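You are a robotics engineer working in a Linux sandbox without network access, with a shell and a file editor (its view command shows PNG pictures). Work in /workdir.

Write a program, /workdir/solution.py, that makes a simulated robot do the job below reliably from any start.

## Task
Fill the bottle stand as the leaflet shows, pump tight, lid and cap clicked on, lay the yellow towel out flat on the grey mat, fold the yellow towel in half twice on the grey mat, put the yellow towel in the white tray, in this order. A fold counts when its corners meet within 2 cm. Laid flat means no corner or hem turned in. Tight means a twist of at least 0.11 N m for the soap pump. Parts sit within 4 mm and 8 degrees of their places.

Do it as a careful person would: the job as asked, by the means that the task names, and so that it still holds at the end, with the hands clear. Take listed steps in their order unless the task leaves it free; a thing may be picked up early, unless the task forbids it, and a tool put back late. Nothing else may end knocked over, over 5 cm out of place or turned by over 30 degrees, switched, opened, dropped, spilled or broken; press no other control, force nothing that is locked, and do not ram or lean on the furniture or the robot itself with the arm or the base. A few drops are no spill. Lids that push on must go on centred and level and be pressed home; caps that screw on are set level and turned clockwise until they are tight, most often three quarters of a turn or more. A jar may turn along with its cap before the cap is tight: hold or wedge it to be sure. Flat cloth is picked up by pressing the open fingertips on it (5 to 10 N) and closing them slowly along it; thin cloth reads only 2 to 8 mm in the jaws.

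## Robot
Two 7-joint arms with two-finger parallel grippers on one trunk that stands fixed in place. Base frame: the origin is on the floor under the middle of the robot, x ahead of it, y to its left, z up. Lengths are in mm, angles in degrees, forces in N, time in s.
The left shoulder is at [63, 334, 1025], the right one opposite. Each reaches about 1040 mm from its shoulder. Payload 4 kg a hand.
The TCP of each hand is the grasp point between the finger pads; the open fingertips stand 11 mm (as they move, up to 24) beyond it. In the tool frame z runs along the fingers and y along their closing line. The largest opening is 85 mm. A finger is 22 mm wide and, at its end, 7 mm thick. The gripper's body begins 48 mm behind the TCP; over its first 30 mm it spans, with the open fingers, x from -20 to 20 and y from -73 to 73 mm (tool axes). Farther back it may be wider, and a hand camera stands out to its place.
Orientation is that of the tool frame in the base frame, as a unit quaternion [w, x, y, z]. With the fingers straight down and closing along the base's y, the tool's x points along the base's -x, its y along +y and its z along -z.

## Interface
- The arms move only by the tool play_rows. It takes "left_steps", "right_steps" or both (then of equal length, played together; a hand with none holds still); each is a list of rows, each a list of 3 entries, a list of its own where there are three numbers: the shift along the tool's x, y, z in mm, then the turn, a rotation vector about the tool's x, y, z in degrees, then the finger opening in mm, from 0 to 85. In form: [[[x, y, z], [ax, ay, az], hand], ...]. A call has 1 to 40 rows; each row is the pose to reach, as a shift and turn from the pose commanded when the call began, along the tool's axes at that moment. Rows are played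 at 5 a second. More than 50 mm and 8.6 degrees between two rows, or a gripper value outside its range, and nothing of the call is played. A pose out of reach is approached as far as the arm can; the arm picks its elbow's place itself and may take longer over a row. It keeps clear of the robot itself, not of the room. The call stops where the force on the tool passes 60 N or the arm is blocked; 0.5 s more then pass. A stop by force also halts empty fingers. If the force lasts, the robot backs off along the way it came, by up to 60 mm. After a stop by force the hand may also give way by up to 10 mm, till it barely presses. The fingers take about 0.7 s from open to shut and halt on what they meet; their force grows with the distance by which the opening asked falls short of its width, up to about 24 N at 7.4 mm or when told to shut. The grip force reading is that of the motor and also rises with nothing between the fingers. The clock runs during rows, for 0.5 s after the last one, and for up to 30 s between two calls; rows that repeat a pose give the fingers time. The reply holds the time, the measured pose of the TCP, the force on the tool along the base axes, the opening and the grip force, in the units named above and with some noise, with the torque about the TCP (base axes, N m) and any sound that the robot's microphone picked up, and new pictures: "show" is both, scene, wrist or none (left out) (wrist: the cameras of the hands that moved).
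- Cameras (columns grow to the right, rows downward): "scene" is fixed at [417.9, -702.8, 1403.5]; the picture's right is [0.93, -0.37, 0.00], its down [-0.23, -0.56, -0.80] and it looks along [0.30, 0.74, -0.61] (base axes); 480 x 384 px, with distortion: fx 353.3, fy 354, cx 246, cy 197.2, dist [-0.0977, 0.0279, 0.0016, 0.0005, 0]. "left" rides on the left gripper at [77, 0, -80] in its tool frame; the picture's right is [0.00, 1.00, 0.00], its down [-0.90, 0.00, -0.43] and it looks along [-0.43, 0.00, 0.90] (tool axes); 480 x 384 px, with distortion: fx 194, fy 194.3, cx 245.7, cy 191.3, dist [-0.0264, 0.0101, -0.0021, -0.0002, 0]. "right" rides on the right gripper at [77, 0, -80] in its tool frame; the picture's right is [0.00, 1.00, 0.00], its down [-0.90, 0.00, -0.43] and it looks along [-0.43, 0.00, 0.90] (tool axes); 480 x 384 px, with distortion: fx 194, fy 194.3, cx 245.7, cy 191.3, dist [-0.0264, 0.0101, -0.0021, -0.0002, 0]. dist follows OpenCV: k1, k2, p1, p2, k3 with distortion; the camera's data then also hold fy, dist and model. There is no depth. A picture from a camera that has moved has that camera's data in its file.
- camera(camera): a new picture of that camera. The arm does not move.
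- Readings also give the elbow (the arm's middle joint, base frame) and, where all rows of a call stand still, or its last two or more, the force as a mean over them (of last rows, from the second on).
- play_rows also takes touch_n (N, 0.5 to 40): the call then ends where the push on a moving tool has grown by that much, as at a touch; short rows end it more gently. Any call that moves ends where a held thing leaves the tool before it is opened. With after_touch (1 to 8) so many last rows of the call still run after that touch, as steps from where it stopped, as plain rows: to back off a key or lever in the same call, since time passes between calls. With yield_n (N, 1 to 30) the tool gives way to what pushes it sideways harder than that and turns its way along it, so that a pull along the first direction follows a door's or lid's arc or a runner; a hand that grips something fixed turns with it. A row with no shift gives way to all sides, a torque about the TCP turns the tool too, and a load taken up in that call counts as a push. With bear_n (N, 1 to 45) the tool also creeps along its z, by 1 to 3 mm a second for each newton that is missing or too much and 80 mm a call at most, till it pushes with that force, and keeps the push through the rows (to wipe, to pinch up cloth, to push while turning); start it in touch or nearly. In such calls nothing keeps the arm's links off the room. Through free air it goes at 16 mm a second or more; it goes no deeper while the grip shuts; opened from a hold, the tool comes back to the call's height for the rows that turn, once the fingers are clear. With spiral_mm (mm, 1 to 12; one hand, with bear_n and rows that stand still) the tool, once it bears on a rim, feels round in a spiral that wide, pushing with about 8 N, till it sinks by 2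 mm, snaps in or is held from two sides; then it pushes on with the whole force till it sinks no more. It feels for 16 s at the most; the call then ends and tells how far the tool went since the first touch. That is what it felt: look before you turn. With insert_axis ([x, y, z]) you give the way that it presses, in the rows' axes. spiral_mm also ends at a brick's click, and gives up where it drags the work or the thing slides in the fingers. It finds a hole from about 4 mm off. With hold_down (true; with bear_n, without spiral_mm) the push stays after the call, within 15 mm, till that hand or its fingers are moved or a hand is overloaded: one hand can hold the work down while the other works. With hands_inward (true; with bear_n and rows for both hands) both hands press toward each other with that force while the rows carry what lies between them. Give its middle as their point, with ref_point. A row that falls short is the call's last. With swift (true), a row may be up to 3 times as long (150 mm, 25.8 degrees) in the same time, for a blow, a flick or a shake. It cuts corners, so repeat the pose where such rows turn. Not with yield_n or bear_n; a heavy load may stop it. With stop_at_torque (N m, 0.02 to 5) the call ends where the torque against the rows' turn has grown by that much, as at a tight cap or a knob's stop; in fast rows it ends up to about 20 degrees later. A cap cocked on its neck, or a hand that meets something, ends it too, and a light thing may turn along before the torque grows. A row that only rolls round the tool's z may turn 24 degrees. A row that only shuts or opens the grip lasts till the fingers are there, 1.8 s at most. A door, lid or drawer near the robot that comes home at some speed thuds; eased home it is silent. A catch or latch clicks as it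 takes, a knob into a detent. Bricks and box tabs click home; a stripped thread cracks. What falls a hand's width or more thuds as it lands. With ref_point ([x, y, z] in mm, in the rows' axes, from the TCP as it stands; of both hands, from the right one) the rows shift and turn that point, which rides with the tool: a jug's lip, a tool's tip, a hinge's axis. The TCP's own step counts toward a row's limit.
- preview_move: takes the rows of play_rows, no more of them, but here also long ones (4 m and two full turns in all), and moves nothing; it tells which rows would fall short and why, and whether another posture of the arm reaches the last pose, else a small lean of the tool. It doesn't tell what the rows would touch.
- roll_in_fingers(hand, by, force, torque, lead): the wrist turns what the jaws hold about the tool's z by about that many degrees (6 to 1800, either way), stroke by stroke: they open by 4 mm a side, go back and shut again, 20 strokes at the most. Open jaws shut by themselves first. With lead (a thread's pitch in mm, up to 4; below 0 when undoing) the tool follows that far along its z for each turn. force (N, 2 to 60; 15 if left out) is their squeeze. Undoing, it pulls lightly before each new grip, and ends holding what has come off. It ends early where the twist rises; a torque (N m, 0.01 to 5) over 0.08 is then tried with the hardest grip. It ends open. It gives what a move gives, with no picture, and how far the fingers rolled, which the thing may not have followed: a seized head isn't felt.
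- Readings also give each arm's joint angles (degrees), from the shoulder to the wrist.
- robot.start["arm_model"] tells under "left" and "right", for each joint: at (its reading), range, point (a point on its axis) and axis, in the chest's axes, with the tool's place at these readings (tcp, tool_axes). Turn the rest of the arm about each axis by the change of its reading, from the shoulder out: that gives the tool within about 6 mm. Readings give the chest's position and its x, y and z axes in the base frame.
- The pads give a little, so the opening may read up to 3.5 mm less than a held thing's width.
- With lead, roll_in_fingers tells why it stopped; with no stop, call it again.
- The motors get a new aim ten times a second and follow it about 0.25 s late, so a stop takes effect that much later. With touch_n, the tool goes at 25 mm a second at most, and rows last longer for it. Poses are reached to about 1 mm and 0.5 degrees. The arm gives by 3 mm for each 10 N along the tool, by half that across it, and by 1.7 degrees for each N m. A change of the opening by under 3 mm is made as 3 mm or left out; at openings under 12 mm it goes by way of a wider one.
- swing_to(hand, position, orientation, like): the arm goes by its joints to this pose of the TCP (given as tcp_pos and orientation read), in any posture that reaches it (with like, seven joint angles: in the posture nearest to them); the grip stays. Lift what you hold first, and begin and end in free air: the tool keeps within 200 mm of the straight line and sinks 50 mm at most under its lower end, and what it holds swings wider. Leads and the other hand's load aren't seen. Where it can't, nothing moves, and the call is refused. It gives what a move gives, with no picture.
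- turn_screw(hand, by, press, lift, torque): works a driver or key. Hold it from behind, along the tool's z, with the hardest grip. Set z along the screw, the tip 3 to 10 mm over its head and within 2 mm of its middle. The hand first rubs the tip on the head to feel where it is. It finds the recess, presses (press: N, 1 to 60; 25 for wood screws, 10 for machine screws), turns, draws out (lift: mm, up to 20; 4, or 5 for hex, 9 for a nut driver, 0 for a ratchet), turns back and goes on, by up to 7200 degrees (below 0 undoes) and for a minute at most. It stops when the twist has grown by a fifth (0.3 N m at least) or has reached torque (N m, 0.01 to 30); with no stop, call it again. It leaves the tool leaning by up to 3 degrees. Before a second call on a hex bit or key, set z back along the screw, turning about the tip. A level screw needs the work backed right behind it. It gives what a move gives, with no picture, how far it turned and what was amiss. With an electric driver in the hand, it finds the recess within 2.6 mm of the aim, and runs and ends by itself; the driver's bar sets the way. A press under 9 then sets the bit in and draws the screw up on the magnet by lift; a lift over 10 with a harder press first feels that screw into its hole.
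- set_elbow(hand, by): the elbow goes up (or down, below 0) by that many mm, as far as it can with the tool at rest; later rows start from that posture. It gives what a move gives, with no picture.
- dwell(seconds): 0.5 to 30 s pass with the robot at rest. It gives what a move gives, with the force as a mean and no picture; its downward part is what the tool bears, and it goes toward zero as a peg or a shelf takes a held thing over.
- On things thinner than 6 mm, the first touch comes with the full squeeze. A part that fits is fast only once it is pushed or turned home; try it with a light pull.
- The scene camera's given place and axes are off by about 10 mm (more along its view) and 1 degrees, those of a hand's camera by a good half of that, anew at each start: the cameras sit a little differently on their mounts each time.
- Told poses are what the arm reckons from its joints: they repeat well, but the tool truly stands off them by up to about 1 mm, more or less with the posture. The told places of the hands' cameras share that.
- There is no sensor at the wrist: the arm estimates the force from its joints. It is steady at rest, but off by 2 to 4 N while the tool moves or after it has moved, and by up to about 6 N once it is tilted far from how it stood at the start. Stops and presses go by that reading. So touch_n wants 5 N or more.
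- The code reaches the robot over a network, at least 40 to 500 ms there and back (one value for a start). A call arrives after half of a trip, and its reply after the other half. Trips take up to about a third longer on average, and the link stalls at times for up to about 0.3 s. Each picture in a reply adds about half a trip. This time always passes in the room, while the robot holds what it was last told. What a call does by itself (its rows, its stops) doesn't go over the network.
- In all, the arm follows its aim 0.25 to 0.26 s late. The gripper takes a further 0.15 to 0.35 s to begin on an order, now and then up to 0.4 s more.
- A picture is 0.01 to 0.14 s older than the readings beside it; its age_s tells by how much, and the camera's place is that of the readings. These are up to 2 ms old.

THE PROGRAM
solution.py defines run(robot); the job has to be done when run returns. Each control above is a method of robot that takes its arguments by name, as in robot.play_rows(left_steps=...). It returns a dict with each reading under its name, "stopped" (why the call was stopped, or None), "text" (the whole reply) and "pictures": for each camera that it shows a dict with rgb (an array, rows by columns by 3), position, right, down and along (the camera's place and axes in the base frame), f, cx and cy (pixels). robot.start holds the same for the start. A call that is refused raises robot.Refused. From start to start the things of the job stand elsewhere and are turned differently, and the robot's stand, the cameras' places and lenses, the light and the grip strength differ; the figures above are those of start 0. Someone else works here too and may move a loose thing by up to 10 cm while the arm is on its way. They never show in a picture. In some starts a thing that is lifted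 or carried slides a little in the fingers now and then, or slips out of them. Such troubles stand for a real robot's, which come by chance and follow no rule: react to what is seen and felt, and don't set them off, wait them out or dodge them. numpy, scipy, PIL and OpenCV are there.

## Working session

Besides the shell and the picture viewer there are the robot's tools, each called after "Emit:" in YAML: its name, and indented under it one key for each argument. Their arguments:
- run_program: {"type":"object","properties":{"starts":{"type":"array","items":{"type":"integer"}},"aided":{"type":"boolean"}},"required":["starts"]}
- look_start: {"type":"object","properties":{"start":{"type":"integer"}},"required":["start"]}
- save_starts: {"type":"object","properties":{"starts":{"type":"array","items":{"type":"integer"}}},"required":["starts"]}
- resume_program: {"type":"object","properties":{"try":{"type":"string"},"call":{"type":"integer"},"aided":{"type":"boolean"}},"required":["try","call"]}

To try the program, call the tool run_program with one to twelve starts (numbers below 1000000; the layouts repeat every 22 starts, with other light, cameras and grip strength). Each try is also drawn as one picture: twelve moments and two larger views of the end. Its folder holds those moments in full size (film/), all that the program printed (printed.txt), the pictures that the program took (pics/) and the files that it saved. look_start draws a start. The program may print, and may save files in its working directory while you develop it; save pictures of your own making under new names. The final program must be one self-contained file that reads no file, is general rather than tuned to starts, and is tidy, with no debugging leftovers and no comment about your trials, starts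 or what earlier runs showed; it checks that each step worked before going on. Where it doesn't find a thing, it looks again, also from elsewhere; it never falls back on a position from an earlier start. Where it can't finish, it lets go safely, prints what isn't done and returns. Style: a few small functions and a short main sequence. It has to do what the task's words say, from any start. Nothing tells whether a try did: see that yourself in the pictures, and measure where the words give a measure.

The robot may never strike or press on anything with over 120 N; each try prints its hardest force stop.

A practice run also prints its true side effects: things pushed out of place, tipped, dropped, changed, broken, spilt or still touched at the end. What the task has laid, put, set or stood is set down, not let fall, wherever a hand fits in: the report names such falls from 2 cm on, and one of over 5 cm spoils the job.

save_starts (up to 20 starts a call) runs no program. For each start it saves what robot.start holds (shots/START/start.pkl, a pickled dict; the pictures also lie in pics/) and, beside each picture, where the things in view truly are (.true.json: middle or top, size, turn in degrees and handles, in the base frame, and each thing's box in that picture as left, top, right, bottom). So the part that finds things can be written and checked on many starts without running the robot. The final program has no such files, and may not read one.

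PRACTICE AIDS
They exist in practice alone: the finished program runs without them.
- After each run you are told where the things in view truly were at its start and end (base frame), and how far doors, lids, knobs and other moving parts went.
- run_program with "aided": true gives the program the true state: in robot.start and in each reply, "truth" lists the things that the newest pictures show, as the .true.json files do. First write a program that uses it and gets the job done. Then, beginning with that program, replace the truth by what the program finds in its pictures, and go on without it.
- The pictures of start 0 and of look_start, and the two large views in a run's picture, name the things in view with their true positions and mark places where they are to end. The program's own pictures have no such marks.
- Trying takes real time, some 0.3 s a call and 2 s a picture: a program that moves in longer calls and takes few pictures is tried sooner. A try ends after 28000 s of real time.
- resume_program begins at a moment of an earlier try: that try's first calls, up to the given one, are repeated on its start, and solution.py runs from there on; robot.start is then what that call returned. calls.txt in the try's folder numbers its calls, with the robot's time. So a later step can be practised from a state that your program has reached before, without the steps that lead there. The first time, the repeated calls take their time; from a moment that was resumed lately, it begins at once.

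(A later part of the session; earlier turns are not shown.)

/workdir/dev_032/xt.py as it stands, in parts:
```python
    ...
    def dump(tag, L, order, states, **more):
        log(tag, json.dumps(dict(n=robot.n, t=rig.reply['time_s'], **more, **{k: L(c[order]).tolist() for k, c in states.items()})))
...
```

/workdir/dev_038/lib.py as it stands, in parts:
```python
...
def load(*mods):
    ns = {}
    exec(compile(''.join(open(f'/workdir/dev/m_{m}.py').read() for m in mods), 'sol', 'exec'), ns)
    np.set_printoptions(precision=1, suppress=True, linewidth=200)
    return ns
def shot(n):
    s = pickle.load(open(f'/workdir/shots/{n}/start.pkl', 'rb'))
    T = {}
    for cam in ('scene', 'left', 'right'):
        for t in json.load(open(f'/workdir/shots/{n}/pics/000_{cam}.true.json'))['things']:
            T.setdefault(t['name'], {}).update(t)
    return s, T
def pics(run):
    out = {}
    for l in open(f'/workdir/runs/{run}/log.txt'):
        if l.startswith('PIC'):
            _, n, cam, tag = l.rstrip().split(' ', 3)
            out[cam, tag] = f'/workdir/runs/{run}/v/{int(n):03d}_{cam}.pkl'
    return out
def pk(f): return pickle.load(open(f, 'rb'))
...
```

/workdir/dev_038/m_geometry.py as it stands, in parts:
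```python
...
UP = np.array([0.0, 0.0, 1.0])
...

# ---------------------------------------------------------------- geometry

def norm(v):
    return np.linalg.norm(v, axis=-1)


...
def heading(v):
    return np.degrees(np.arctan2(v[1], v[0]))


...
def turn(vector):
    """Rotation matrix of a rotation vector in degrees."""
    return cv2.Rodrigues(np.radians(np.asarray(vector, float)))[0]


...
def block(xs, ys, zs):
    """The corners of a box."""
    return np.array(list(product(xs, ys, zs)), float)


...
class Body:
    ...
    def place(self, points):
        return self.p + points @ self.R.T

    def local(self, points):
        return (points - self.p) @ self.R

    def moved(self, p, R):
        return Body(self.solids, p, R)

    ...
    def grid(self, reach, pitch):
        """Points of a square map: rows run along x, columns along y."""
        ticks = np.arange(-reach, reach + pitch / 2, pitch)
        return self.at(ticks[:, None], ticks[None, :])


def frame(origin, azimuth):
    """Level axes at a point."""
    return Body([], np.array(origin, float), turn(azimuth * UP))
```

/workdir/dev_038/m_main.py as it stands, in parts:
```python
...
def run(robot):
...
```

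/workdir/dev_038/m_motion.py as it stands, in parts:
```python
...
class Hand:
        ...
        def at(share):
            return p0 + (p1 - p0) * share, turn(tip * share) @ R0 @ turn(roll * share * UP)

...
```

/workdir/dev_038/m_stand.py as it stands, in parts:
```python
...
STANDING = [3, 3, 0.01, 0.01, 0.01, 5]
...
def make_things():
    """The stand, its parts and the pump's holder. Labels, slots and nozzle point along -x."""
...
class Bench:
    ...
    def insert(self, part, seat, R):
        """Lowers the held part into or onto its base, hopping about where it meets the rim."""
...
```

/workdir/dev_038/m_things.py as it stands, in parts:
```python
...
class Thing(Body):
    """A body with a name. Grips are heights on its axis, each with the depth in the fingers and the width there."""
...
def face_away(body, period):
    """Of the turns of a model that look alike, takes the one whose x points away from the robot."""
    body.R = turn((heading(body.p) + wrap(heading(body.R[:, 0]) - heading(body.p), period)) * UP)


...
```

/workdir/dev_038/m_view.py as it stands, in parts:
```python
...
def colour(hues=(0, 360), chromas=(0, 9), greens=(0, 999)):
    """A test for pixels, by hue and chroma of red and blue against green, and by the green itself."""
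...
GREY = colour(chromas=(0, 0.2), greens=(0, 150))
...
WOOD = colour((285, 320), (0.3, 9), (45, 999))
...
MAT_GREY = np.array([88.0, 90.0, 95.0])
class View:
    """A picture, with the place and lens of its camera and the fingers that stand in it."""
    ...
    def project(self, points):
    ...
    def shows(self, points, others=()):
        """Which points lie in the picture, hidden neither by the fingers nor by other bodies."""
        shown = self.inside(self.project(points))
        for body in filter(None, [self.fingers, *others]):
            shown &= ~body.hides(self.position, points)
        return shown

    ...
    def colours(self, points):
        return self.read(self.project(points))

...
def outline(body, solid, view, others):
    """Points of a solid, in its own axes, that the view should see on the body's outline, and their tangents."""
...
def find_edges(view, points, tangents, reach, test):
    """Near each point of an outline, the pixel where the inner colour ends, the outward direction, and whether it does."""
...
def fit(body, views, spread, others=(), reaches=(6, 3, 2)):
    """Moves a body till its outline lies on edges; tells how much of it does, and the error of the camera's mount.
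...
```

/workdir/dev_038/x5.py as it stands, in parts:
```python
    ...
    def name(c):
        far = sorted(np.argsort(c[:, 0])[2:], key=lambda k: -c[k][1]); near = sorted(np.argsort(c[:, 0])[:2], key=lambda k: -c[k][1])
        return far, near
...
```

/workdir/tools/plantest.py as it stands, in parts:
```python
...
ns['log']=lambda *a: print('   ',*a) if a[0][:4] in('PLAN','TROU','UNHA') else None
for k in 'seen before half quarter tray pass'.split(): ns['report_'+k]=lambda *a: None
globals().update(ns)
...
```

Emit:
run_program:
  starts: [209,210,211,212,213,214,215,216,217,218,219,220]

```text
start 209: the program ran to its end; ended at 1739 s after 719 calls; force stops 0; side effects: none; picture: runs/038_start209/film.png
truly, at the start (base frame, mm): soap bottle middle [729.0, 580.0, 791.0], turned 173.0 degrees; freshener jar middle [547.0, 467.0, 767.0], turned 178.0 degrees; gargle bottle middle [667.0, 357.0, 784.0], turned 176.0 degrees; soap pump middle [595.0, 394.0, 752.0], turned -174.0 degrees; vented lid middle [561.0, 583.0, 749.0], turned 125.0 degrees; dosing cap middle [552.0, 312.0, 752.0], turned 40.0 degrees; yellow towel middle [877.0, -195.0, 760.0], its own corners [[849.0, -217.0, 743.0], [896.0, -289.0, 743.0], [902.0, -82.0, 748.0], [737.0, -127.0, 773.0]], 35% lying open; grey mat top [715.0, 90.0, 744.0], turned -90.0 degrees; white tray top [640.0, -252.0, 744.0], turned -88.0 degrees; white tray middle [640.0, -252.0, 752.0], turned -88.0 degrees
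truly, at the end (base frame, mm): soap bottle middle [761.0, 478.0, 797.0], turned -92.0 degrees; freshener jar middle [762.0, 410.0, 773.0], turned -91.0 degrees; gargle bottle middle [761.0, 344.0, 790.0], turned -90.0 degrees; soap pump middle [752.0, 478.0, 818.0], turned -91.0 degrees; vented lid middle [762.0, 410.0, 801.0], turned 90.0 degrees; dosing cap middle [602.0, 353.0, 752.0], turned 36.0 degrees; yellow towel middle [636.0, -253.0, 762.0], its own corners [[683.0, -164.0, 747.0], [679.0, -170.0, 767.0], [694.0, -169.0, 759.0], [685.0, -167.0, 752.0]], 22% lying open; grey mat top [715.0, 90.0, 744.0], turned -90.0 degrees; white tray top [640.0, -252.0, 744.0], turned -88.0 degrees; pump holder middle [655.0, 425.0, 791.0], turned -88.0 degrees
Trying again: the dosing cap has moved.
Trying again: the corners of the second fold do not meet.
Trying again: the corners of the first fold do not meet.
Not done: the dosing cap is not clicked on (the bottle stand is not to be seen).

start 210: the program ran to its end; ended at 1054 s after 492 calls; force stops 0; side effects: none; picture: runs/038_start210/film.png
truly, at the start (base frame, mm): soap bottle middle [557.0, 550.0, 791.0], turned 27.0 degrees; freshener jar middle [706.0, 628.0, 767.0], turned -136.0 degrees; gargle bottle middle [675.0, 358.0, 784.0], turned -102.0 degrees; soap pump middle [656.0, 474.0, 764.0], turned 114.0 degrees; vented lid middle [541.0, 412.0, 749.0], turned -80.0 degrees; dosing cap middle [500.0, 335.0, 752.0], turned 142.0 degrees; yellow towel middle [877.0, -194.0, 760.0], its own corners [[849.0, -217.0, 743.0], [897.0, -289.0, 743.0], [902.0, -82.0, 748.0], [737.0, -126.0, 773.0]], 35% lying open; grey mat top [715.0, 90.0, 744.0], turned -90.0 degrees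; white tray top [637.0, -245.0, 744.0], turned -86.0 degrees; pump holder middle [656.0, 446.0, 791.0], turned -84.0 degrees; white tray middle [637.0, -245.0, 752.0], turned -86.0 degrees; bottle stand middle [760.0, 413.0, 753.0], turned -90.0 degrees
truly, at the end (base frame, mm): soap bottle middle [760.0, 478.0, 797.0], turned -92.0 degrees; freshener jar middle [760.0, 411.0, 773.0], turned -89.0 degrees; gargle bottle middle [761.0, 344.0, 790.0], turned -91.0 degrees; soap pump middle [751.0, 479.0, 818.0], turned -93.0 degrees; vented lid middle [760.0, 411.0, 801.0], turned -91.0 degrees; dosing cap middle [761.0, 344.0, 825.0], turned 143.0 degrees; yellow towel middle [628.0, -247.0, 759.0], its own corners [[694.0, -167.0, 747.0], [700.0, -183.0, 747.0], [674.0, -165.0, 759.0], [692.0, -163.0, 756.0]], 25% lying open; grey mat top [715.0, 90.0, 744.0], turned -90.0 degrees; white tray top [637.0, -245.0, 744.0], turned -86.0 degrees; pump holder middle [656.0, 446.0, 791.0], turned -84.0 degrees
Trying again: the freshener jar has moved.
The job is done.

start 211: the program ran to its end; ended at 1145 s after 532 calls; force stops 0; side effects: none; picture: runs/038_start211/film.png
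truly, at the start (base frame, mm): soap bottle middle [733.0, 566.0, 791.0], turned 163.0 degrees; freshener jar middle [637.0, 527.0, 767.0], turned -73.0 degrees; gargle bottle middle [529.0, 321.0, 784.0], turned -83.0 degrees; soap pump middle [633.0, 380.0, 752.0], turned 160.0 degrees; vented lid middle [535.0, 403.0, 749.0], turned -63.0 degrees; dosing cap middle [544.0, 491.0, 752.0], turned -68.0 degrees; yellow towel middle [917.0, -174.0, 758.0], its own corners [[895.0, -190.0, 743.0], [928.0, -275.0, 745.0], [980.0, -52.0, 745.0], [783.0, -84.0, 747.0]], 37% lying open; grey mat top [715.0, 90.0, 744.0], turned -90.0 degrees; white tray top [634.0, -249.0, 744.0], turned -87.0 degrees; pump holder middle [672.0, 355.0, 791.0], turned -96.0 degrees; white tray middle [634.0, -249.0, 752.0], turned -87.0 degrees; bottle stand middle [760.0, 413.0, 753.0], turned -90.0 degrees
truly, at the end (base frame, mm): soap bottle middle [762.0, 479.0, 797.0], turned -92.0 degrees; freshener jar middle [762.0, 412.0, 773.0], turned -91.0 degrees; gargle bottle middle [762.0, 345.0, 790.0], turned -91.0 degrees; soap pump middle [753.0, 479.0, 818.0], turned -92.0 degrees; vented lid middle [762.0, 412.0, 801.0], turned 91.0 degrees; dosing cap middle [762.0, 345.0, 825.0], turned -146.0 degrees; yellow towel middle [626.0, -250.0, 758.0], its own corners [[682.0, -164.0, 747.0], [690.0, -166.0, 754.0], [698.0, -173.0, 755.0], [683.0, -168.0, 768.0]], 26% lying open; grey mat top [715.0, 90.0, 744.0], turned -90.0 degrees; white tray top [634.0, -249.0, 744.0], turned -87.0 degrees; pump holder middle [672.0, 355.0, 791.0], turned -95.0 degrees
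Trying again: a move stopped: stopped in row 5 (left hand): the held thing left the tool; the commanded pose is now the measured one.
Trying again: the first fold leaves too little play for the second.
The job is done.

start 212: the program ran to its end; ended at 1368 s after 602 calls; force stops 0; side effects: none; picture: runs/038_start212/film.png
truly, at the start (base frame, mm): soap bottle middle [716.0, 580.0, 791.0], turned -30.0 degrees; freshener jar middle [602.0, 571.0, 767.0], turned -112.0 degrees; gargle bottle middle [674.0, 338.0, 784.0], turned -87.0 degrees; soap pump middle [641.0, 454.0, 752.0], turned -179.0 degrees; vented lid middle [545.0, 434.0, 749.0], turned -53.0 degrees; dosing cap middle [580.0, 341.0, 752.0], turned 131.0 degrees; yellow towel middle [934.0, -191.0, 760.0], its own corners [[894.0, -226.0, 743.0], [979.0, -285.0, 743.0], [978.0, -50.0, 745.0], [804.0, -179.0, 743.0]], 34% lying open; grey mat top [715.0, 90.0, 744.0], turned -90.0 degrees; white tray top [636.0, -261.0, 744.0], turned -89.0 degrees; pump holder middle [633.0, 431.0, 791.0], turned -95.0 degrees; white tray middle [636.0, -261.0, 752.0], turned -89.0 degrees; bottle stand middle [760.0, 413.0, 753.0], turned -90.0 degrees
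truly, at the end (base frame, mm): soap bottle middle [761.0, 478.0, 797.0], turned -92.0 degrees; freshener jar middle [762.0, 410.0, 773.0], turned -89.0 degrees; gargle bottle middle [760.0, 344.0, 790.0], turned -94.0 degrees; soap pump middle [751.0, 478.0, 818.0], turned -91.0 degrees; vented lid middle [762.0, 410.0, 801.0], turned 89.0 degrees; dosing cap middle [760.0, 344.0, 825.0], turned -110.0 degrees; yellow towel middle [625.0, -268.0, 758.0], its own corners [[692.0, -189.0, 753.0], [695.0, -187.0, 758.0], [678.0, -185.0, 764.0], [689.0, -191.0, 747.0]], 26% lying open; grey mat top [715.0, 90.0, 744.0], turned -90.0 degrees; white tray top [636.0, -261.0, 744.0], turned -89.0 degrees; pump holder middle [633.0, 431.0, 791.0], turned -95.0 degrees
Trying again: the corners of the first fold do not meet.
The job is done.

start 213: the program ran to its end; ended at 1108 s after 476 calls; force stops 0; side effects: none; picture: runs/038_start213/film.png
truly, at the start (base frame, mm): soap bottle middle [648.0, 523.0, 791.0], turned 113.0 degrees; freshener jar middle [566.0, 438.0, 767.0], turned -88.0 degrees; gargle bottle middle [678.0, 332.0, 784.0], turned -67.0 degrees; soap pump middle [518.0, 513.0, 752.0], turned 130.0 degrees; vented lid middle [493.0, 349.0, 749.0], turned 165.0 degrees; dosing cap middle [568.0, 343.0, 752.0], turned -56.0 degrees; yellow towel middle [923.0, -159.0, 759.0], its own corners [[872.0, -180.0, 743.0], [920.0, -248.0, 743.0], [1024.0, -45.0, 746.0], [814.0, -82.0, 747.0]], 36% lying open; grey mat top [715.0, 90.0, 744.0], turned -90.0 degrees; white tray top [645.0, -245.0, 744.0], turned -90.0 degrees; pump holder middle [655.0, 410.0, 791.0], turned -90.0 degrees; white tray middle [645.0, -245.0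, 752.0], turned -90.0 degrees; bottle stand middle [760.0, 413.0, 753.0], turned -90.0 degrees
truly, at the end (base frame, mm): soap bottle middle [761.0, 478.0, 797.0], turned -92.0 degrees; freshener jar middle [761.0, 410.0, 773.0], turned -90.0 degrees; gargle bottle middle [760.0, 344.0, 790.0], turned -88.0 degrees; soap pump middle [751.0, 478.0, 818.0], turned -92.0 degrees; vented lid middle [761.0, 410.0, 801.0], turned -89.0 degrees; dosing cap middle [760.0, 344.0, 825.0], turned -58.0 degrees; yellow towel middle [631.0, -237.0, 758.0], its own corners [[676.0, -149.0, 747.0], [691.0, -154.0, 750.0], [700.0, -155.0, 753.0], [685.0, -151.0, 766.0]], 26% lying open; grey mat top [715.0, 90.0, 744.0], turned -90.0 degrees; white tray top [645.0, -245.0, 744.0], turned -90.0 degrees; pump holder middle [655.0, 410.0, 791.0], turned -90.0 degrees
Trying again: the first fold leaves too little play for the second.
The job is done.

start 214: the program ran to its end; ended at 1080 s after 499 calls; force stops 0; side effects: none; picture: runs/038_start214/film.png
truly, at the start (base frame, mm): soap bottle middle [646.0, 610.0, 791.0], turned -53.0 degrees; freshener jar middle [560.0, 464.0, 767.0], turned -85.0 degrees; gargle bottle middle [682.0, 491.0, 784.0], turned -82.0 degrees; soap pump middle [649.0, 333.0, 759.0], turned 47.0 degrees; vented lid middle [544.0, 585.0, 749.0], turned -47.0 degrees; dosing cap middle [534.0, 382.0, 752.0], turned -116.0 degrees; yellow towel middle [901.0, -219.0, 758.0], its own corners [[878.0, -246.0, 743.0], [927.0, -320.0, 744.0], [959.0, -92.0, 745.0], [749.0, -146.0, 744.0]], 36% lying open; grey mat top [715.0, 90.0, 744.0], turned -90.0 degrees; white tray top [625.0, -278.0, 744.0], turned -89.0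 degrees; white tray middle [625.0, -278.0, 752.0], turned -89.0 degrees
truly, at the end (base frame, mm): soap bottle middle [761.0, 478.0, 797.0], turned -92.0 degrees; freshener jar middle [760.0, 411.0, 773.0], turned -89.0 degrees; gargle bottle middle [760.0, 343.0, 790.0], turned -90.0 degrees; soap pump middle [751.0, 478.0, 818.0], turned -93.0 degrees; vented lid middle [760.0, 411.0, 801.0], turned -89.0 degrees; dosing cap middle [760.0, 343.0, 825.0], turned -76.0 degrees; yellow towel middle [611.0, -284.0, 761.0], its own corners [[666.0, -202.0, 752.0], [664.0, -203.0, 747.0], [657.0, -204.0, 764.0], [674.0, -200.0, 758.0]], 24% lying open; grey mat top [715.0, 90.0, 744.0], turned -90.0 degrees; white tray top [625.0, -278.0, 744.0], turned -89.0 degrees; pump holder middle [655.0, 410.0, 791.0], turned -90.0 degrees
Trying again: the soap bottle has moved.
The job is done.

start 215: the program ran to its end; ended at 2035 s after 936 calls; force stops 0; side effects: none; picture: runs/038_start215/film.png
truly, at the start (base frame, mm): soap bottle middle [530.0, 563.0, 791.0], turned 77.0 degrees; freshener jar middle [631.0, 609.0, 767.0], turned -130.0 degrees; gargle bottle middle [645.0, 325.0, 784.0], turned -101.0 degrees; soap pump middle [640.0, 455.0, 752.0], turned -109.0 degrees; vented lid middle [565.0, 410.0, 749.0], turned -90.0 degrees; dosing cap middle [580.0, 324.0, 752.0], turned 136.0 degrees; yellow towel middle [919.0, -212.0, 760.0], its own corners [[880.0, -228.0, 743.0], [949.0, -308.0, 743.0], [981.0, -76.0, 745.0], [789.0, -167.0, 743.0]], 35% lying open; grey mat top [715.0, 90.0, 744.0], turned -90.0 degrees; white tray top [636.0, -281.0, 744.0], turned -93.0 degrees; white tray middle [636.0, -281.0, 752.0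], turned -93.0 degrees; pump holder middle [655.0, 410.0, 791.0], turned -90.0 degrees; bottle stand middle [760.0, 413.0, 753.0], turned -90.0 degrees
truly, at the end (base frame, mm): gargle bottle middle [760.0, 344.0, 790.0], turned -90.0 degrees; yellow towel middle [624.0, -288.0, 758.0], its own corners [[685.0, -213.0, 767.0], [677.0, -204.0, 747.0], [695.0, -210.0, 753.0], [698.0, -210.0, 759.0]], 26% lying open; grey mat top [715.0, 90.0, 744.0], turned -90.0 degrees; white tray top [636.0, -281.0, 744.0], turned -93.0 degrees; pump holder middle [655.0, 410.0, 791.0], turned -90.0 degrees
Trying again: the corners of the first fold do not meet.
Trying again: the corners of the second fold do not meet.
Trying again: the towel does not lie folded.
Trying again: the fingers missed the towel.
The job is done.

start 216: the program ran to its end; ended at 1153 s after 527 calls; force stops 0; side effects: none; picture: runs/038_start216/film.png
truly, at the start (base frame, mm): soap bottle middle [870.0, -208.0, 791.0], turned 21.0 degrees; freshener jar middle [721.0, -88.0, 767.0], turned 125.0 degrees; gargle bottle middle [628.0, -300.0, 784.0], turned -141.0 degrees; soap pump middle [662.0, -124.0, 752.0], turned -132.0 degrees; vented lid middle [548.0, -178.0, 749.0], turned -21.0 degrees; dosing cap middle [583.0, -250.0, 752.0], turned -177.0 degrees; yellow towel middle [468.0, -842.0, 758.0], its own corners [[424.0, -835.0, 743.0], [402.0, -918.0, 743.0], [593.0, -803.0, 743.0], [414.0, -684.0, 749.0]], 41% lying open; grey mat top [499.0, -513.0, 744.0], turned -135.0 degrees; white tray top [182.0, -719.0, 744.0], turned -138.0 degrees; white tray middle [182.0, -719.0, 752.0], turned -138.0 degrees; bottle stand middle [759.0, -316.0,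 753.0], turned -135.0 degrees
truly, at the end (base frame, mm): soap bottle middle [806.0, -270.0, 797.0], turned -137.0 degrees; freshener jar middle [759.0, -318.0, 773.0], turned -135.0 degrees; gargle bottle middle [712.0, -365.0, 790.0], turned -137.0 degrees; soap pump middle [801.0, -263.0, 818.0], turned -142.0 degrees; vented lid middle [759.0, -318.0, 801.0], turned -137.0 degrees; dosing cap middle [712.0, -365.0, 825.0], turned 137.0 degrees; yellow towel middle [183.0, -713.0, 759.0], its own corners [[294.0, -715.0, 750.0], [283.0, -727.0, 753.0], [279.0, -724.0, 759.0], [275.0, -709.0, 766.0]], 25% lying open; grey mat top [499.0, -513.0, 744.0], turned -135.0 degrees; white tray top [182.0, -719.0, 744.0], turned -138.0 degrees; white tray middle [182.0, -719.0, 752.0], turned -138.0 degrees
Trying again: the soap bottle has moved.
Trying again: the corners of the first fold do not meet.
Trying again: a move stopped: stopped in row 7 (left hand): the held thing left the tool; the commanded pose is now the measured one.
The job is done.

start 217: the program ran to its end; ended at 999 s after 444 calls; force stops 0; side effects: none; picture: runs/038_start217/film.png
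truly, at the start (base frame, mm): soap bottle middle [667.0, 559.0, 791.0], turned -116.0 degrees; freshener jar middle [540.0, 500.0, 767.0], turned -96.0 degrees; gargle bottle middle [671.0, 331.0, 784.0], turned -96.0 degrees; soap pump middle [605.0, 427.0, 752.0], turned -4.0 degrees; vented lid middle [525.0, 411.0, 749.0], turned 173.0 degrees; dosing cap middle [553.0, 327.0, 752.0], turned -105.0 degrees; yellow towel middle [943.0, -173.0, 757.0], its own corners [[919.0, -194.0, 743.0], [947.0, -278.0, 744.0], [1008.0, -65.0, 743.0], [793.0, -105.0, 745.0]], 40% lying open; grey mat top [715.0, 90.0, 744.0], turned -90.0 degrees; white tray top [626.0, -238.0, 744.0], turned -87.0 degrees; pump holder middle [655.0, 410.0, 791.0], turned -90.0 degrees; bottle stand middle [760.0, 413.0, 753.0], turned -90.0 degrees; white tray middle [626.0, -238.0, 752.0], turned -87.0 degrees
truly, at the end (base frame, mm): soap bottle middle [760.0, 478.0, 797.0], turned -92.0 degrees; freshener jar middle [760.0, 410.0, 773.0], turned -93.0 degrees; gargle bottle middle [760.0, 345.0, 790.0], turned -89.0 degrees; soap pump middle [751.0, 478.0, 818.0], turned -92.0 degrees; vented lid middle [760.0, 410.0, 801.0], turned 90.0 degrees; dosing cap middle [606.0, 333.0, 752.0], turned -102.0 degrees; yellow towel middle [623.0, -240.0, 762.0], its own corners [[675.0, -152.0, 747.0], [683.0, -170.0, 747.0], [667.0, -152.0, 763.0], [685.0, -153.0, 751.0]], 23% lying open; grey mat top [715.0, 90.0, 744.0], turned -90.0 degrees; white tray top [626.0, -238.0, 744.0], turned -87.0 degrees; pump holder middle [655.0, 410.0, 791.0], turned -90.0 degrees
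Trying again: a move stopped: stopped in row 7 (left hand): the held thing left the tool; the commanded pose is now the measured one.
Not done: the dosing cap is not clicked on (the bottle stand is not to be seen).

start 218: the program ran to its end; ended at 1023 s after 480 calls; force stops 0; side effects: none; picture: runs/038_start218/film.png
truly, at the start (base frame, mm): soap bottle middle [664.0, 638.0, 791.0], turned -83.0 degrees; freshener jar middle [527.0, 492.0, 767.0], turned -163.0 degrees; gargle bottle middle [520.0, 322.0, 784.0], turned -77.0 degrees; soap pump middle [642.0, 421.0, 752.0], turned -58.0 degrees; vented lid middle [621.0, 497.0, 749.0], turned -159.0 degrees; dosing cap middle [651.0, 317.0, 752.0], turned 21.0 degrees; yellow towel middle [914.0, -174.0, 758.0], its own corners [[890.0, -198.0, 743.0], [932.0, -279.0, 744.0], [967.0, -53.0, 743.0], [771.0, -90.0, 749.0]], 37% lying open; grey mat top [715.0, 90.0, 744.0], turned -90.0 degrees; white tray top [640.0, -234.0, 744.0], turned -89.0 degrees; pump holder middle [659.0, 419.0, 791.0], turned -90.0 degrees; white tray middle [640.0, -234.0, 752.0], turned -89.0 degrees; bottle stand middle [760.0, 413.0, 753.0], turned -90.0 degrees
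truly, at the end (base frame, mm): soap bottle middle [761.0, 478.0, 797.0], turned -92.0 degrees; freshener jar middle [762.0, 410.0, 773.0], turned -90.0 degrees; gargle bottle middle [761.0, 343.0, 790.0], turned -89.0 degrees; soap pump middle [752.0, 478.0, 818.0], turned -92.0 degrees; vented lid middle [762.0, 410.0, 801.0], turned -90.0 degrees; dosing cap middle [761.0, 343.0, 825.0], turned 27.0 degrees; yellow towel middle [630.0, -237.0, 761.0], its own corners [[680.0, -156.0, 747.0], [683.0, -148.0, 754.0], [694.0, -154.0, 755.0], [676.0, -151.0, 765.0]], 24% lying open; grey mat top [715.0, 90.0, 744.0], turned -90.0 degrees; white tray top [640.0, -234.0, 744.0], turned -89.0 degrees; pump holder middle [659.0, 419.0, 791.0], turned -90.0 degrees
Trying again: the first fold leaves too little play for the second.
The job is done.

start 219: the program ran to its end; ended at 1135 s after 491 calls; force stops 0; side effects: none; picture: runs/038_start219/film.png
truly, at the start (base frame, mm): soap bottle middle [703.0, -115.0, 791.0], turned 159.0 degrees; freshener jar middle [627.0, -170.0, 767.0], turned -114.0 degrees; gargle bottle middle [905.0, -186.0, 784.0], turned -131.0 degrees; soap pump middle [739.0, -181.0, 752.0], turned 41.0 degrees; vented lid middle [635.0, -296.0, 749.0], turned -168.0 degrees; dosing cap middle [577.0, -244.0, 752.0], turned 150.0 degrees; yellow towel middle [436.0, -889.0, 759.0], its own corners [[386.0, -865.0, 743.0], [368.0, -952.0, 743.0], [582.0, -913.0, 745.0], [446.0, -743.0, 743.0]], 36% lying open; grey mat top [499.0, -513.0, 744.0], turned -135.0 degrees; white tray top [197.0, -708.0, 744.0], turned -137.0 degrees; white tray middle [197.0, -708.0, 752.0], turned -137.0 degrees; leaflet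 middle [834.0, -634.0, 873.0], turned -127.0 degrees
truly, at the end (base frame, mm): soap bottle middle [806.0, -270.0, 797.0], turned -137.0 degrees; freshener jar middle [758.0, -316.0, 773.0], turned -134.0 degrees; gargle bottle middle [712.0, -364.0, 790.0], turned -141.0 degrees; soap pump middle [800.0, -263.0, 818.0], turned -136.0 degrees; vented lid middle [758.0, -316.0, 801.0], turned 46.0 degrees; dosing cap middle [712.0, -364.0, 825.0], turned 105.0 degrees; yellow towel middle [201.0, -704.0, 758.0], its own corners [[308.0, -708.0, 753.0], [303.0, -715.0, 758.0], [294.0, -699.0, 767.0], [304.0, -695.0, 751.0]], 26% lying open; grey mat top [499.0, -513.0, 744.0], turned -135.0 degrees; white tray top [197.0, -708.0, 744.0], turned -137.0 degrees; white tray middle [197.0, -708.0, 752.0], turned -137.0 degrees
Trying again: the fingers missed a layer of the towel.
Trying again: the corners of the first fold do not meet.
The job is done.

start 220: the program ran to its end; ended at 932 s after 430 calls; force stops 0; side effects: none; picture: runs/038_start220/film.png
truly, at the start (base frame, mm): soap bottle middle [667.0, 529.0, 791.0], turned -99.0 degrees; freshener jar middle [548.0, 472.0, 767.0], turned 105.0 degrees; gargle bottle middle [617.0, 323.0, 784.0], turned 79.0 degrees; soap pump middle [675.0, 447.0, 763.0], turned -154.0 degrees; vented lid middle [633.0, 634.0, 749.0], turned 169.0 degrees; dosing cap middle [539.0, 321.0, 752.0], turned -68.0 degrees; yellow towel middle [925.0, -164.0, 758.0], its own corners [[898.0, -189.0, 743.0], [948.0, -261.0, 743.0], [961.0, -50.0, 743.0], [773.0, -96.0, 748.0]], 39% lying open; grey mat top [715.0, 90.0, 744.0], turned -90.0 degrees; white tray top [632.0, -280.0, 744.0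], turned -87.0 degrees; white tray middle [632.0, -280.0, 752.0], turned -87.0 degrees; pump holder middle [655.0, 410.0, 791.0], turned -90.0 degrees; bottle stand middle [760.0, 413.0, 753.0], turned -90.0 degrees
truly, at the end (base frame, mm): soap bottle middle [761.0, 478.0, 797.0], turned -92.0 degrees; freshener jar middle [760.0, 410.0, 773.0], turned -89.0 degrees; gargle bottle middle [761.0, 344.0, 790.0], turned -92.0 degrees; soap pump middle [751.0, 478.0, 818.0], turned -93.0 degrees; vented lid middle [760.0, 410.0, 801.0], turned 91.0 degrees; dosing cap middle [761.0, 344.0, 825.0], turned -68.0 degrees; yellow towel middle [621.0, -271.0, 758.0], its own corners [[670.0, -180.0, 752.0], [678.0, -185.0, 747.0], [666.0, -185.0, 768.0], [682.0, -186.0, 758.0]], 26% lying open; grey mat top [715.0, 90.0, 744.0], turned -90.0 degrees; white tray top [632.0, -280.0, 744.0], turned -87.0 degrees; pump holder middle [655.0, 410.0, 791.0], turned -90.0 degrees
The job is done.
```

```bash
cd /workdir; for d in runs/038_*; do echo "$d $(tail -1 $d/calls.txt | cut -c1-60)"; done
```

```text
runs/038_start209 719 1739.3 s play_rows
runs/038_start210 492 1054.3 s play_rows
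runs/038_start211 532 1144.7 s play_rows
runs/038_start212 602 1367.8 s play_rows
runs/038_start213 476 1107.9 s play_rows
runs/038_start214 499 1080.3 s play_rows
runs/038_start215 936 2034.9 s play_rows
runs/038_start216 527 1152.6 s play_rows
runs/038_start217 444 998.8 s play_rows
runs/038_start218 480 1023.2 s play_rows
runs/038_start219 488 1135.3 s play_rows
runs/038_start220 430 932.2 s play_rows
```

```bash
cd /workdir; ls runs/038_start217; ls runs/038_start217/pics | head -8; ls runs/038_start217/pics | wc -l; sed -n 1,12p runs/038_start217/calls.txt; cat runs/038_start217/pics/$(ls runs/038_start217/pics | grep json | sed -n 6p); cat dev/lib.py
```

```text
calls.txt
film
film.png
pics
printed.txt
solution.py
000_left.json
000_left.png
000_right.json
000_right.png
000_scene.json
000_scene.png
006_right.json
006_right.png
244
1 8.2 s swing_to
2 16.1 s swing_to
3 19.9 s play_rows
4 20.1 s camera
5 22.7 s play_rows
6 22.9 s camera
7 26.5 s play_rows
8 26.7 s camera
9 28.9 s play_rows
10 29.1 s camera
11 34.0 s play_rows
12 34.2 s camera
{"position": [571.9, 117.7, 1084.8], "right": [-0.3141, -0.9494, 0.0054], "down": [-0.9494, 0.314, -0.0074], "along": [0.0053, -0.0074, -1.0], "f": 194.0, "cx": 245.7, "cy": 191.3, "fy": 194.3, "dist": [-0.0264, 0.0101, -0.0021, -0.0002, 0], "model": "radial", "age_s": 0.12}import glob, json, pickle, sys, os, types
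import numpy as np
from scipy.spatial.transform import Rotation
def load(*mods):
    ns = {}
    exec(compile(''.join(open(f'/workdir/dev/m_{m}.py').read() for m in mods), 'sol', 'exec'), ns)
    np.set_printoptions(precision=1, suppress=True, linewidth=200)
    return ns
def shot(n):
    s = pickle.load(open(f'/workdir/shots/{n}/start.pkl', 'rb'))
    T = {}
    for cam in ('scene', 'left', 'right'):
        for t in json.load(open(f'/workdir/shots/{n}/pics/000_{cam}.true.json'))['things']:
            T.setdefault(t['name'], {}).update(t)
    return s, T
def pics(run):
    out = {}
    for l in open(f'/workdir/runs/{run}/log.txt'):
        if l.startswith('PIC'):
            _, n, cam, tag = l.rstrip().split(' ', 3)
            out[cam, tag] = f'/workdir/runs/{run}/v/{int(n):03d}_{cam}.pkl'
    return out
def pk(f): return pickle.load(open(f, 'rb'))
class FakeHand:
    def __init__(s, name, state, mount=np.zeros(6), gain=np.ones(3)): s.name, s.state, s.mount, s.gain = name, state, mount, gain
    def read(s, w): return np.array(s.state[f'{s.name}_{w}'], float)
    def pose(s): return s.read('tcp_pos'), Rotation.from_quat(np.roll(s.read('orientation'), -1)).as_matrix()
def view_of(ns, f, mount=np.zeros(6), gain=np.ones(3)):
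    d = pk(f); v = ns['View'](d['pic'], None if d['cam'] == 'scene' else FakeHand(d['cam'], d['state'], mount, gain)); v.truth = d['truth']; v.file = f
    return v
```

```bash
cd /workdir; cat > tools/clean.py <<'E'
import sys, glob, json, cv2, numpy as np, types
sys.path.insert(0, '/workdir/dev')
from lib import *
from PIL import Image
ns = load('geometry', 'motion', 'view', 'things', 'stand', 'towel'); ns['log'] = lambda *a: None
for k in 'seen before half quarter tray pass'.split(): ns['report_'+k]=lambda *a: None
globals().update({k: v for k, v in ns.items() if not k.startswith('__')})
CAM = np.array([77, 0, -80.]); AX = np.array([[0, 1, 0], [-0.9026, 0, -0.4305], [-0.4305, 0, 0.9026]]).T
class Run:
    def __init__(s, name):
        s.dir = f'/workdir/runs/{name}'; s.name = name; s.layout = int(name.split('start')[1]) % 22
        s.pics = [(int(f.split('/')[-1].split('_')[0]), f.split('_')[-1][:-5], f[:-5]) for f in sorted(glob.glob(s.dir + '/pics/*.json'), key=lambda f: int(f.split('/')[-1].split('_')[0]))]
        s.pics = [p for p in s.pics if p[0]]
        s.cams = [(int(l.split()[0]), float(l.split()[1])) for l in open(s.dir + '/calls.txt') if 'camera' in l]
        s.T = shot(s.layout)[1]; m = s.T['grey mat']
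        s.mat = Thing('grey mat', [(block((-190, 190), (-190, 190), (-4, 0)), GREY)], sides=4); s.mat.p = np.array(m['top'], float); s.mat.R = turn(m['yaw'] * UP); face_away(s.mat, 90)
        s.mount, s.gain = {}, {}
        f = s.dir + '/calib.pkl'
        if os.path.exists(f): s.mount, s.gain, s.mat.p, s.mat.R = pk(f); return
        for hand in ('right', 'left'):
            ks = [k for k, p in enumerate(s.pics) if p[1] == hand][:5]
            if ks[-1] > 12: continue
            views = [s.view(k) for k in ks]
            s.gain[hand] = MAT_GREY / np.median([v.colours(s.mat.grid(120, 30)) for v in views], (0, 1, 2))
            views = [s.view(k) for k in ks]
            seen, s.mount[hand] = fit(s.mat, views, [10, 10, 0.01, 0.01, 0.01, 1, 6, 6, 6, .6, .6, .6], reaches=(20, 8, 3, 2))
        pickle.dump((s.mount, s.gain, s.mat.p, s.mat.R), open(f, 'wb'))
    def view(s, k, width=85):
        n, hand, f = s.pics[k]; pic = json.load(open(f + '.json')); pic['rgb'] = np.array(Image.open(f + '.png').convert('RGB'))
        A = np.array([pic[a] for a in ('right', 'down', 'along')]).T; R = A @ AX.T; p = np.array(pic['position']) - R @ CAM
        h = types.SimpleNamespace(gain=s.gain.get(hand, np.ones(3)), mount=s.mount.get(hand, np.zeros(6)), read=lambda w: width, pose=lambda: (p, R))
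        return View(pic, h)
    def list(s, a=0, b=None):
        for k in range(len(s.pics))[a:b]:
            v = s.view(k); d = v.axes[:, 2]
            print(k, s.pics[k][:2], s.cams[k], v.position.round())
def sheet(ims, cols, out):
    ims = list(ims)
    while len(ims) % cols: ims.append(np.zeros_like(ims[0]))
    cv2.imwrite(out, np.vstack([np.hstack(ims[r:r + cols]) for r in range(0, len(ims), cols)]))
def raw(run, k):
    im = np.clip(run.view(k).rgb, 0, 255).astype(np.uint8)[..., ::-1].copy(); cv2.putText(im, f'{run.name[-3:]} k{k} c{run.cams[k][0]} t{run.cams[k][1]:.0f}', (4, 16), 0, 0.55, (0, 255, 255), 1); return im
def flat(run, k, c, size=150, pitch=1.0, z=758, text=''):
    v = run.view(k); F = frame((c[0], c[1], z), heading(run.mat.R[:, 0])); g = F.grid(size, pitch)[::-1, ::-1]
    im = np.clip(v.colours(g), 0, 255).astype(np.uint8)[..., ::-1].copy(); cv2.putText(im, f'{run.name[-3:]} k{k} t{run.cams[k][1]:.0f} {text}', (3, 12), 0, 0.45, (0, 0, 255), 1)
    return im, lambda p: tuple(int(round(x)) for x in ((size - F.local(np.array(p, float))[[1, 0]]) / pitch))
E
python3 - <<'E'
import sys; sys.path.insert(0,'/workdir/tools')
from clean import *
r=Run('038_start217'); print(r.mount,r.gain,r.mat.p,len(r.pics),len(r.cams)); r.list(62,122)
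E
```

```text
{'right': array([-2.7, -2.4,  3.1, -0.5, -0. ,  0.3]), 'left': array([ 1.6,  6. ,  3.8, -0.1,  0.5, -0. ])} {'right': array([1.1, 1. , 1. ]), 'left': array([1.1, 1.1, 1.1])} [714.4  89.5 744. ] 119 119
62 (270, 'left') (228, 533.7) [ 718.  618. 1041.]
63 (272, 'left') (230, 537.8) [ 574.  441. 1040.]
64 (276, 'left') (234, 548.2) [ 780.  334. 1040.]
65 (279, 'left') (236, 553.8) [ 736.  554. 1026.]
66 (281, 'left') (238, 557.3) [ 604.  393. 1023.]
67 (283, 'left') (240, 561.1) [ 770.  262. 1024.]
68 (285, 'left') (242, 566.5) [ 523.  566. 1024.]
69 (287, 'left') (244, 569.6) [ 428.  397. 1018.]
70 (289, 'left') (246, 574.4) [ 577.  265. 1026.]
71 (291, 'left') (248, 578.1) [468. 455. 880.]
72 (298, 'left') (254, 590.6) [793. 468. 919.]
73 (306, 'left') (262, 604.1) [ 737.  555. 1025.]
74 (308, 'left') (264, 608.1) [ 607.  391. 1025.]
75 (313, 'left') (268, 617.4) [ 771.  263. 1024.]
76 (322, 'left') (277, 634.2) [ 722.  484. 1026.]
77 (324, 'left') (279, 638.7) [ 606.  341. 1026.]
78 (329, 'left') (283, 648.8) [ 729.  204. 1024.]
79 (331, 'left') (285, 655.5) [ 581.  480. 1026.]
80 (333, 'left') (287, 659.0) [ 454.  329. 1017.]
81 (335, 'left') (289, 663.7) [ 577.  173. 1025.]
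82 (337, 'left') (291, 672.8) [621. 324. 885.]
83 (348, 'left') (301, 689.2) [ 575.  436. 1106.]
84 (350, 'left') (303, 692.5) [ 591.  276. 1027.]
85 (352, 'left') (305, 697.2) [ 525.  591. 1026.]
86 (354, 'left') (307, 701.1) [ 579.  466. 1080.]
87 (356, 'left') (309, 704.0) [ 597.  321. 1080.]
88 (358, 'left') (311, 708.6) [ 744.  433. 1079.]
89 (360, 'left') (313, 711.5) [ 750.  287. 1081.]
90 (362, 'left') (315, 716.3) [ 666.  -93. 1081.]
91 (364, 'left') (317, 719.0) [ 569. -203. 1081.]
92 (367, 'left') (319, 724.2) [ 897.  195. 1077.]
93 (369, 'left') (321, 726.5) [ 865.   60. 1079.]
94 (374, 'right') (326, 736.8) [ 574. -233. 1071.]
95 (376, 'right') (328, 739.9) [ 580. -301. 1071.]
96 (378, 'right') (330, 743.2) [ 802. -148. 1069.]
97 (380, 'right') (332, 745.9) [ 812. -215. 1071.]
98 (401, 'left') (352, 791.5) [ 652.  140. 1071.]
99 (403, 'left') (354, 794.3) [ 623.   68. 1072.]
100 (419, 'left') (369, 837.0) [ 650.  139. 1071.]
101 (421, 'left') (371, 839.8) [ 623.   69. 1072.]
102 (423, 'left') (373, 843.7) [822. 235. 950.]
103 (425, 'right') (375, 847.6) [834. -87. 946.]
104 (428, 'left') (377, 850.6) [531. 240. 950.]
105 (430, 'right') (379, 853.9) [538. -88. 946.]
106 (444, 'left') (393, 888.1) [ 721.  132. 1075.]
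107 (446, 'left') (395, 891.0) [ 695.   61. 1074.]
108 (449, 'left') (397, 893.7) [827. 227. 950.]
109 (452, 'right') (400, 900.5) [843. -92. 952.]
110 (463, 'right') (411, 929.2) [ 713.    2. 1018.]
111 (465, 'right') (413, 932.0) [ 741.  -60. 1021.]
112 (467, 'right') (415, 934.5) [842. -89. 954.]
113 (476, 'left') (423, 955.8) [ 708.   80. 1021.]
114 (478, 'left') (425, 958.5) [ 679.   11. 1021.]
115 (489, 'right') (436, 987.5) [ 565. -208. 1020.]
116 (491, 'right') (438, 990.4) [ 574. -276. 1022.]
117 (494, 'right') (440, 993.0) [ 644. -157.  953.]
118 (496, 'right') (442, 995.1) [ 550. -186.  954.]
```

```bash
cd /workdir; cat > /tmp/st.py <<'E'
import sys; sys.path.insert(0,'/workdir/tools')
from clean import *
r=Run('038_start217')
things=make_things(); stand,soap,jar,gargle,cap,lid,pump,holder=things
stand.p=np.array([760,413,740.]); stand.R=np.eye(3)
for t,o in ((soap,(0,65,6)),(jar,(0,-2.5,6)),(gargle,(0,-69,6)),(lid,(0,-2.5,53)),(pump,(0,65,95))): t.p=stand.place(np.array(o,float)); t.R=np.eye(3)
holder.p=np.array([655,410,740.])
others=[soap,jar,gargle,lid,pump,holder]
ims=[]
for ks in ([83,84,85],[83],[84],[85]):
    vs=[r.view(k) for k in ks]; tw=stand.moved(stand.p,stand.R); print(ks,fit(tw,vs,STANDING,others)[0],tw.p-stand.p)
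for k in (83,84,85):
    v=r.view(k); im=cv2.resize(raw(r,k),None,fx=3,fy=3,interpolation=cv2.INTER_CUBIC)
    pts,tan=outline(stand,stand.solids[0],v,others); px,out,good=find_edges(v,stand.place(pts),tan@stand.R.T,3,WOOD)
    for a,b,g in zip(v.project(stand.place(pts)),px,good): cv2.circle(im,tuple((a*3+1).astype(int)),1,(0,255,0) if g else (0,0,255),-1)
    c=(v.project(stand.p)*3).astype(int); ims.append(im[max(0,c[1]-250):max(0,c[1]-250)+500,c[0]-250:c[0]+250])
sheet(ims,3,'viz/st.png')
E
python3 /tmp/st.py
```

```text
[83, 84, 85] 0.2663316582914573 [ 0.1 -0.7  0. ]
[83] 0.38095238095238093 [ 1.  -0.8  0. ]
[84] 0.3194444444444444 [ 1.2  3.2 -0. ]
[85] 0.3387096774193548 [ 0.8 -1.6  0. ]
```

View /workdir/viz/st.png

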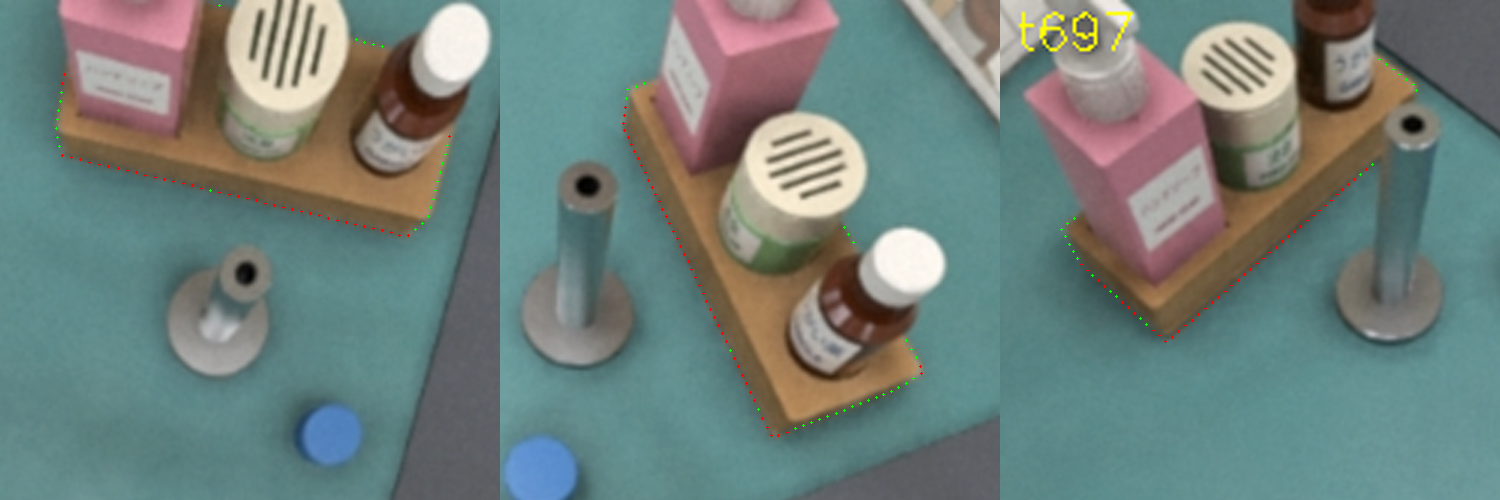

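```bash
cd /workdir; cat > /tmp/st2.py <<'E'
import sys; sys.path.insert(0,'/workdir/tools')
from clean import *
def hc(c):
    x,y=np.log((c[...,0]+4)/(c[...,1]+4)),np.log((c[...,2]+4)/(c[...,1]+4)); return np.degrees(np.arctan2(y,x))%360,np.hypot(x,y),c[...,1]
for n in range(209,221):
    r=Run(f'038_start{n}')
    things=make_things(); stand,soap,jar,gargle,cap,lid,pump,holder=things
    stand.p=np.array([760,413,740.]) if r.layout not in (18,21) else np.array([759,-316,740.]); stand.R=r.mat.R
    for t,o in ((soap,(0,65,6)),(jar,(0,-2.5,6)),(gargle,(0,-69,6)),(lid,(0,-2.5,53)),(pump,(0,65,95))): t.p=stand.place(np.array(o,float)); t.R=stand.R
    others=[soap,jar,gargle,lid,pump]
    ks=[k for k in range(45,80) if k<len(r.pics) and norm((r.view(k).position-stand.p)[:2])<220 and r.view(k).position[2]>990][-9:]
    low=[];top=[]; sc=[]
    for k in ks:
        v=r.view(k)
        p=stand.at(-36,np.linspace(-90,90,19),7)
        if stand.local(v.position)[0]<-120: low.append(v.colours(p[v.shows(p,others)]))
        p=stand.at(-30,np.linspace(-90,90,19),26); top.append(v.colours(p[v.shows(p,others)]))
    f=lambda a:[np.percentile(x,[15,85]).round(2).tolist() for x in hc(np.concatenate(a))]
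    res=[]
    for test in (WOOD,colour((255,320),(0.2,1.1),(35,999))):
        stand.solids[0].colour=test; res.append([round(float(fit(stand.moved(stand.p,stand.R),[r.view(k) for k in ks[i:i+3]],STANDING,others)[0]),2) for i in (0,3,6)])
    print(n,'low',f(low) if low else None,'top',f(top),res)
E
python3 /tmp/st2.py
```

```text
209 low [[280.31, 293.52], [0.18, 0.24], [79.16, 97.5]] top [[305.16, 311.1], [0.38, 0.48], [96.41, 123.86]] [[0.34, 0.35, 0.34], [0.91, 0.89, 0.82]]
210 low [[294.62, 300.85], [0.26, 0.31], [94.65, 105.34]] top [[305.83, 313.19], [0.37, 0.46], [109.02, 134.1]] [[0.7, 0.73, 0.75], [0.96, 0.95, 0.93]]
211 low [[220.09, 268.95], [0.11, 0.14], [94.17, 103.48]] top [[304.16, 309.02], [0.35, 0.44], [110.67, 122.96]] [[0.36, 0.36, 0.34], [0.9, 0.92, 0.75]]
212 low [[285.4, 293.82], [0.2, 0.25], [90.2, 99.09]] top [[306.39, 311.15], [0.38, 0.47], [106.6, 134.43]] [[0.82, 0.8, 0.75], [0.97, 0.96, 0.93]]
213 low [[292.74, 297.42], [0.27, 0.3], [84.99, 99.1]] top [[305.45, 309.65], [0.38, 0.47], [102.56, 123.14]] [[0.8, 0.74, 0.68], [0.94, 0.96, 0.91]]
214 low [[269.42, 287.97], [0.15, 0.2], [91.26, 99.6]] top [[305.97, 312.37], [0.39, 0.47], [104.63, 125.64]] [[0.39, 0.74, 0.73], [0.9, 0.96, 0.94]]
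215 low [[205.98, 300.52], [0.13, 0.3], [92.59, 106.08]] top [[304.78, 310.52], [0.38, 0.48], [111.87, 132.78]] [[0.7, 0.5, 0.6], [0.89, 0.68, 0.81]]Traceback (most recent call last):
  File "/tmp/st2.py", line 6, in <module>
    r=Run(f'038_start{n}')
  File "/workdir/tools/clean.py", line 22, in __init__
    if ks[-1] > 12: continue
       ~~^^^^
IndexError: list index out of range
```

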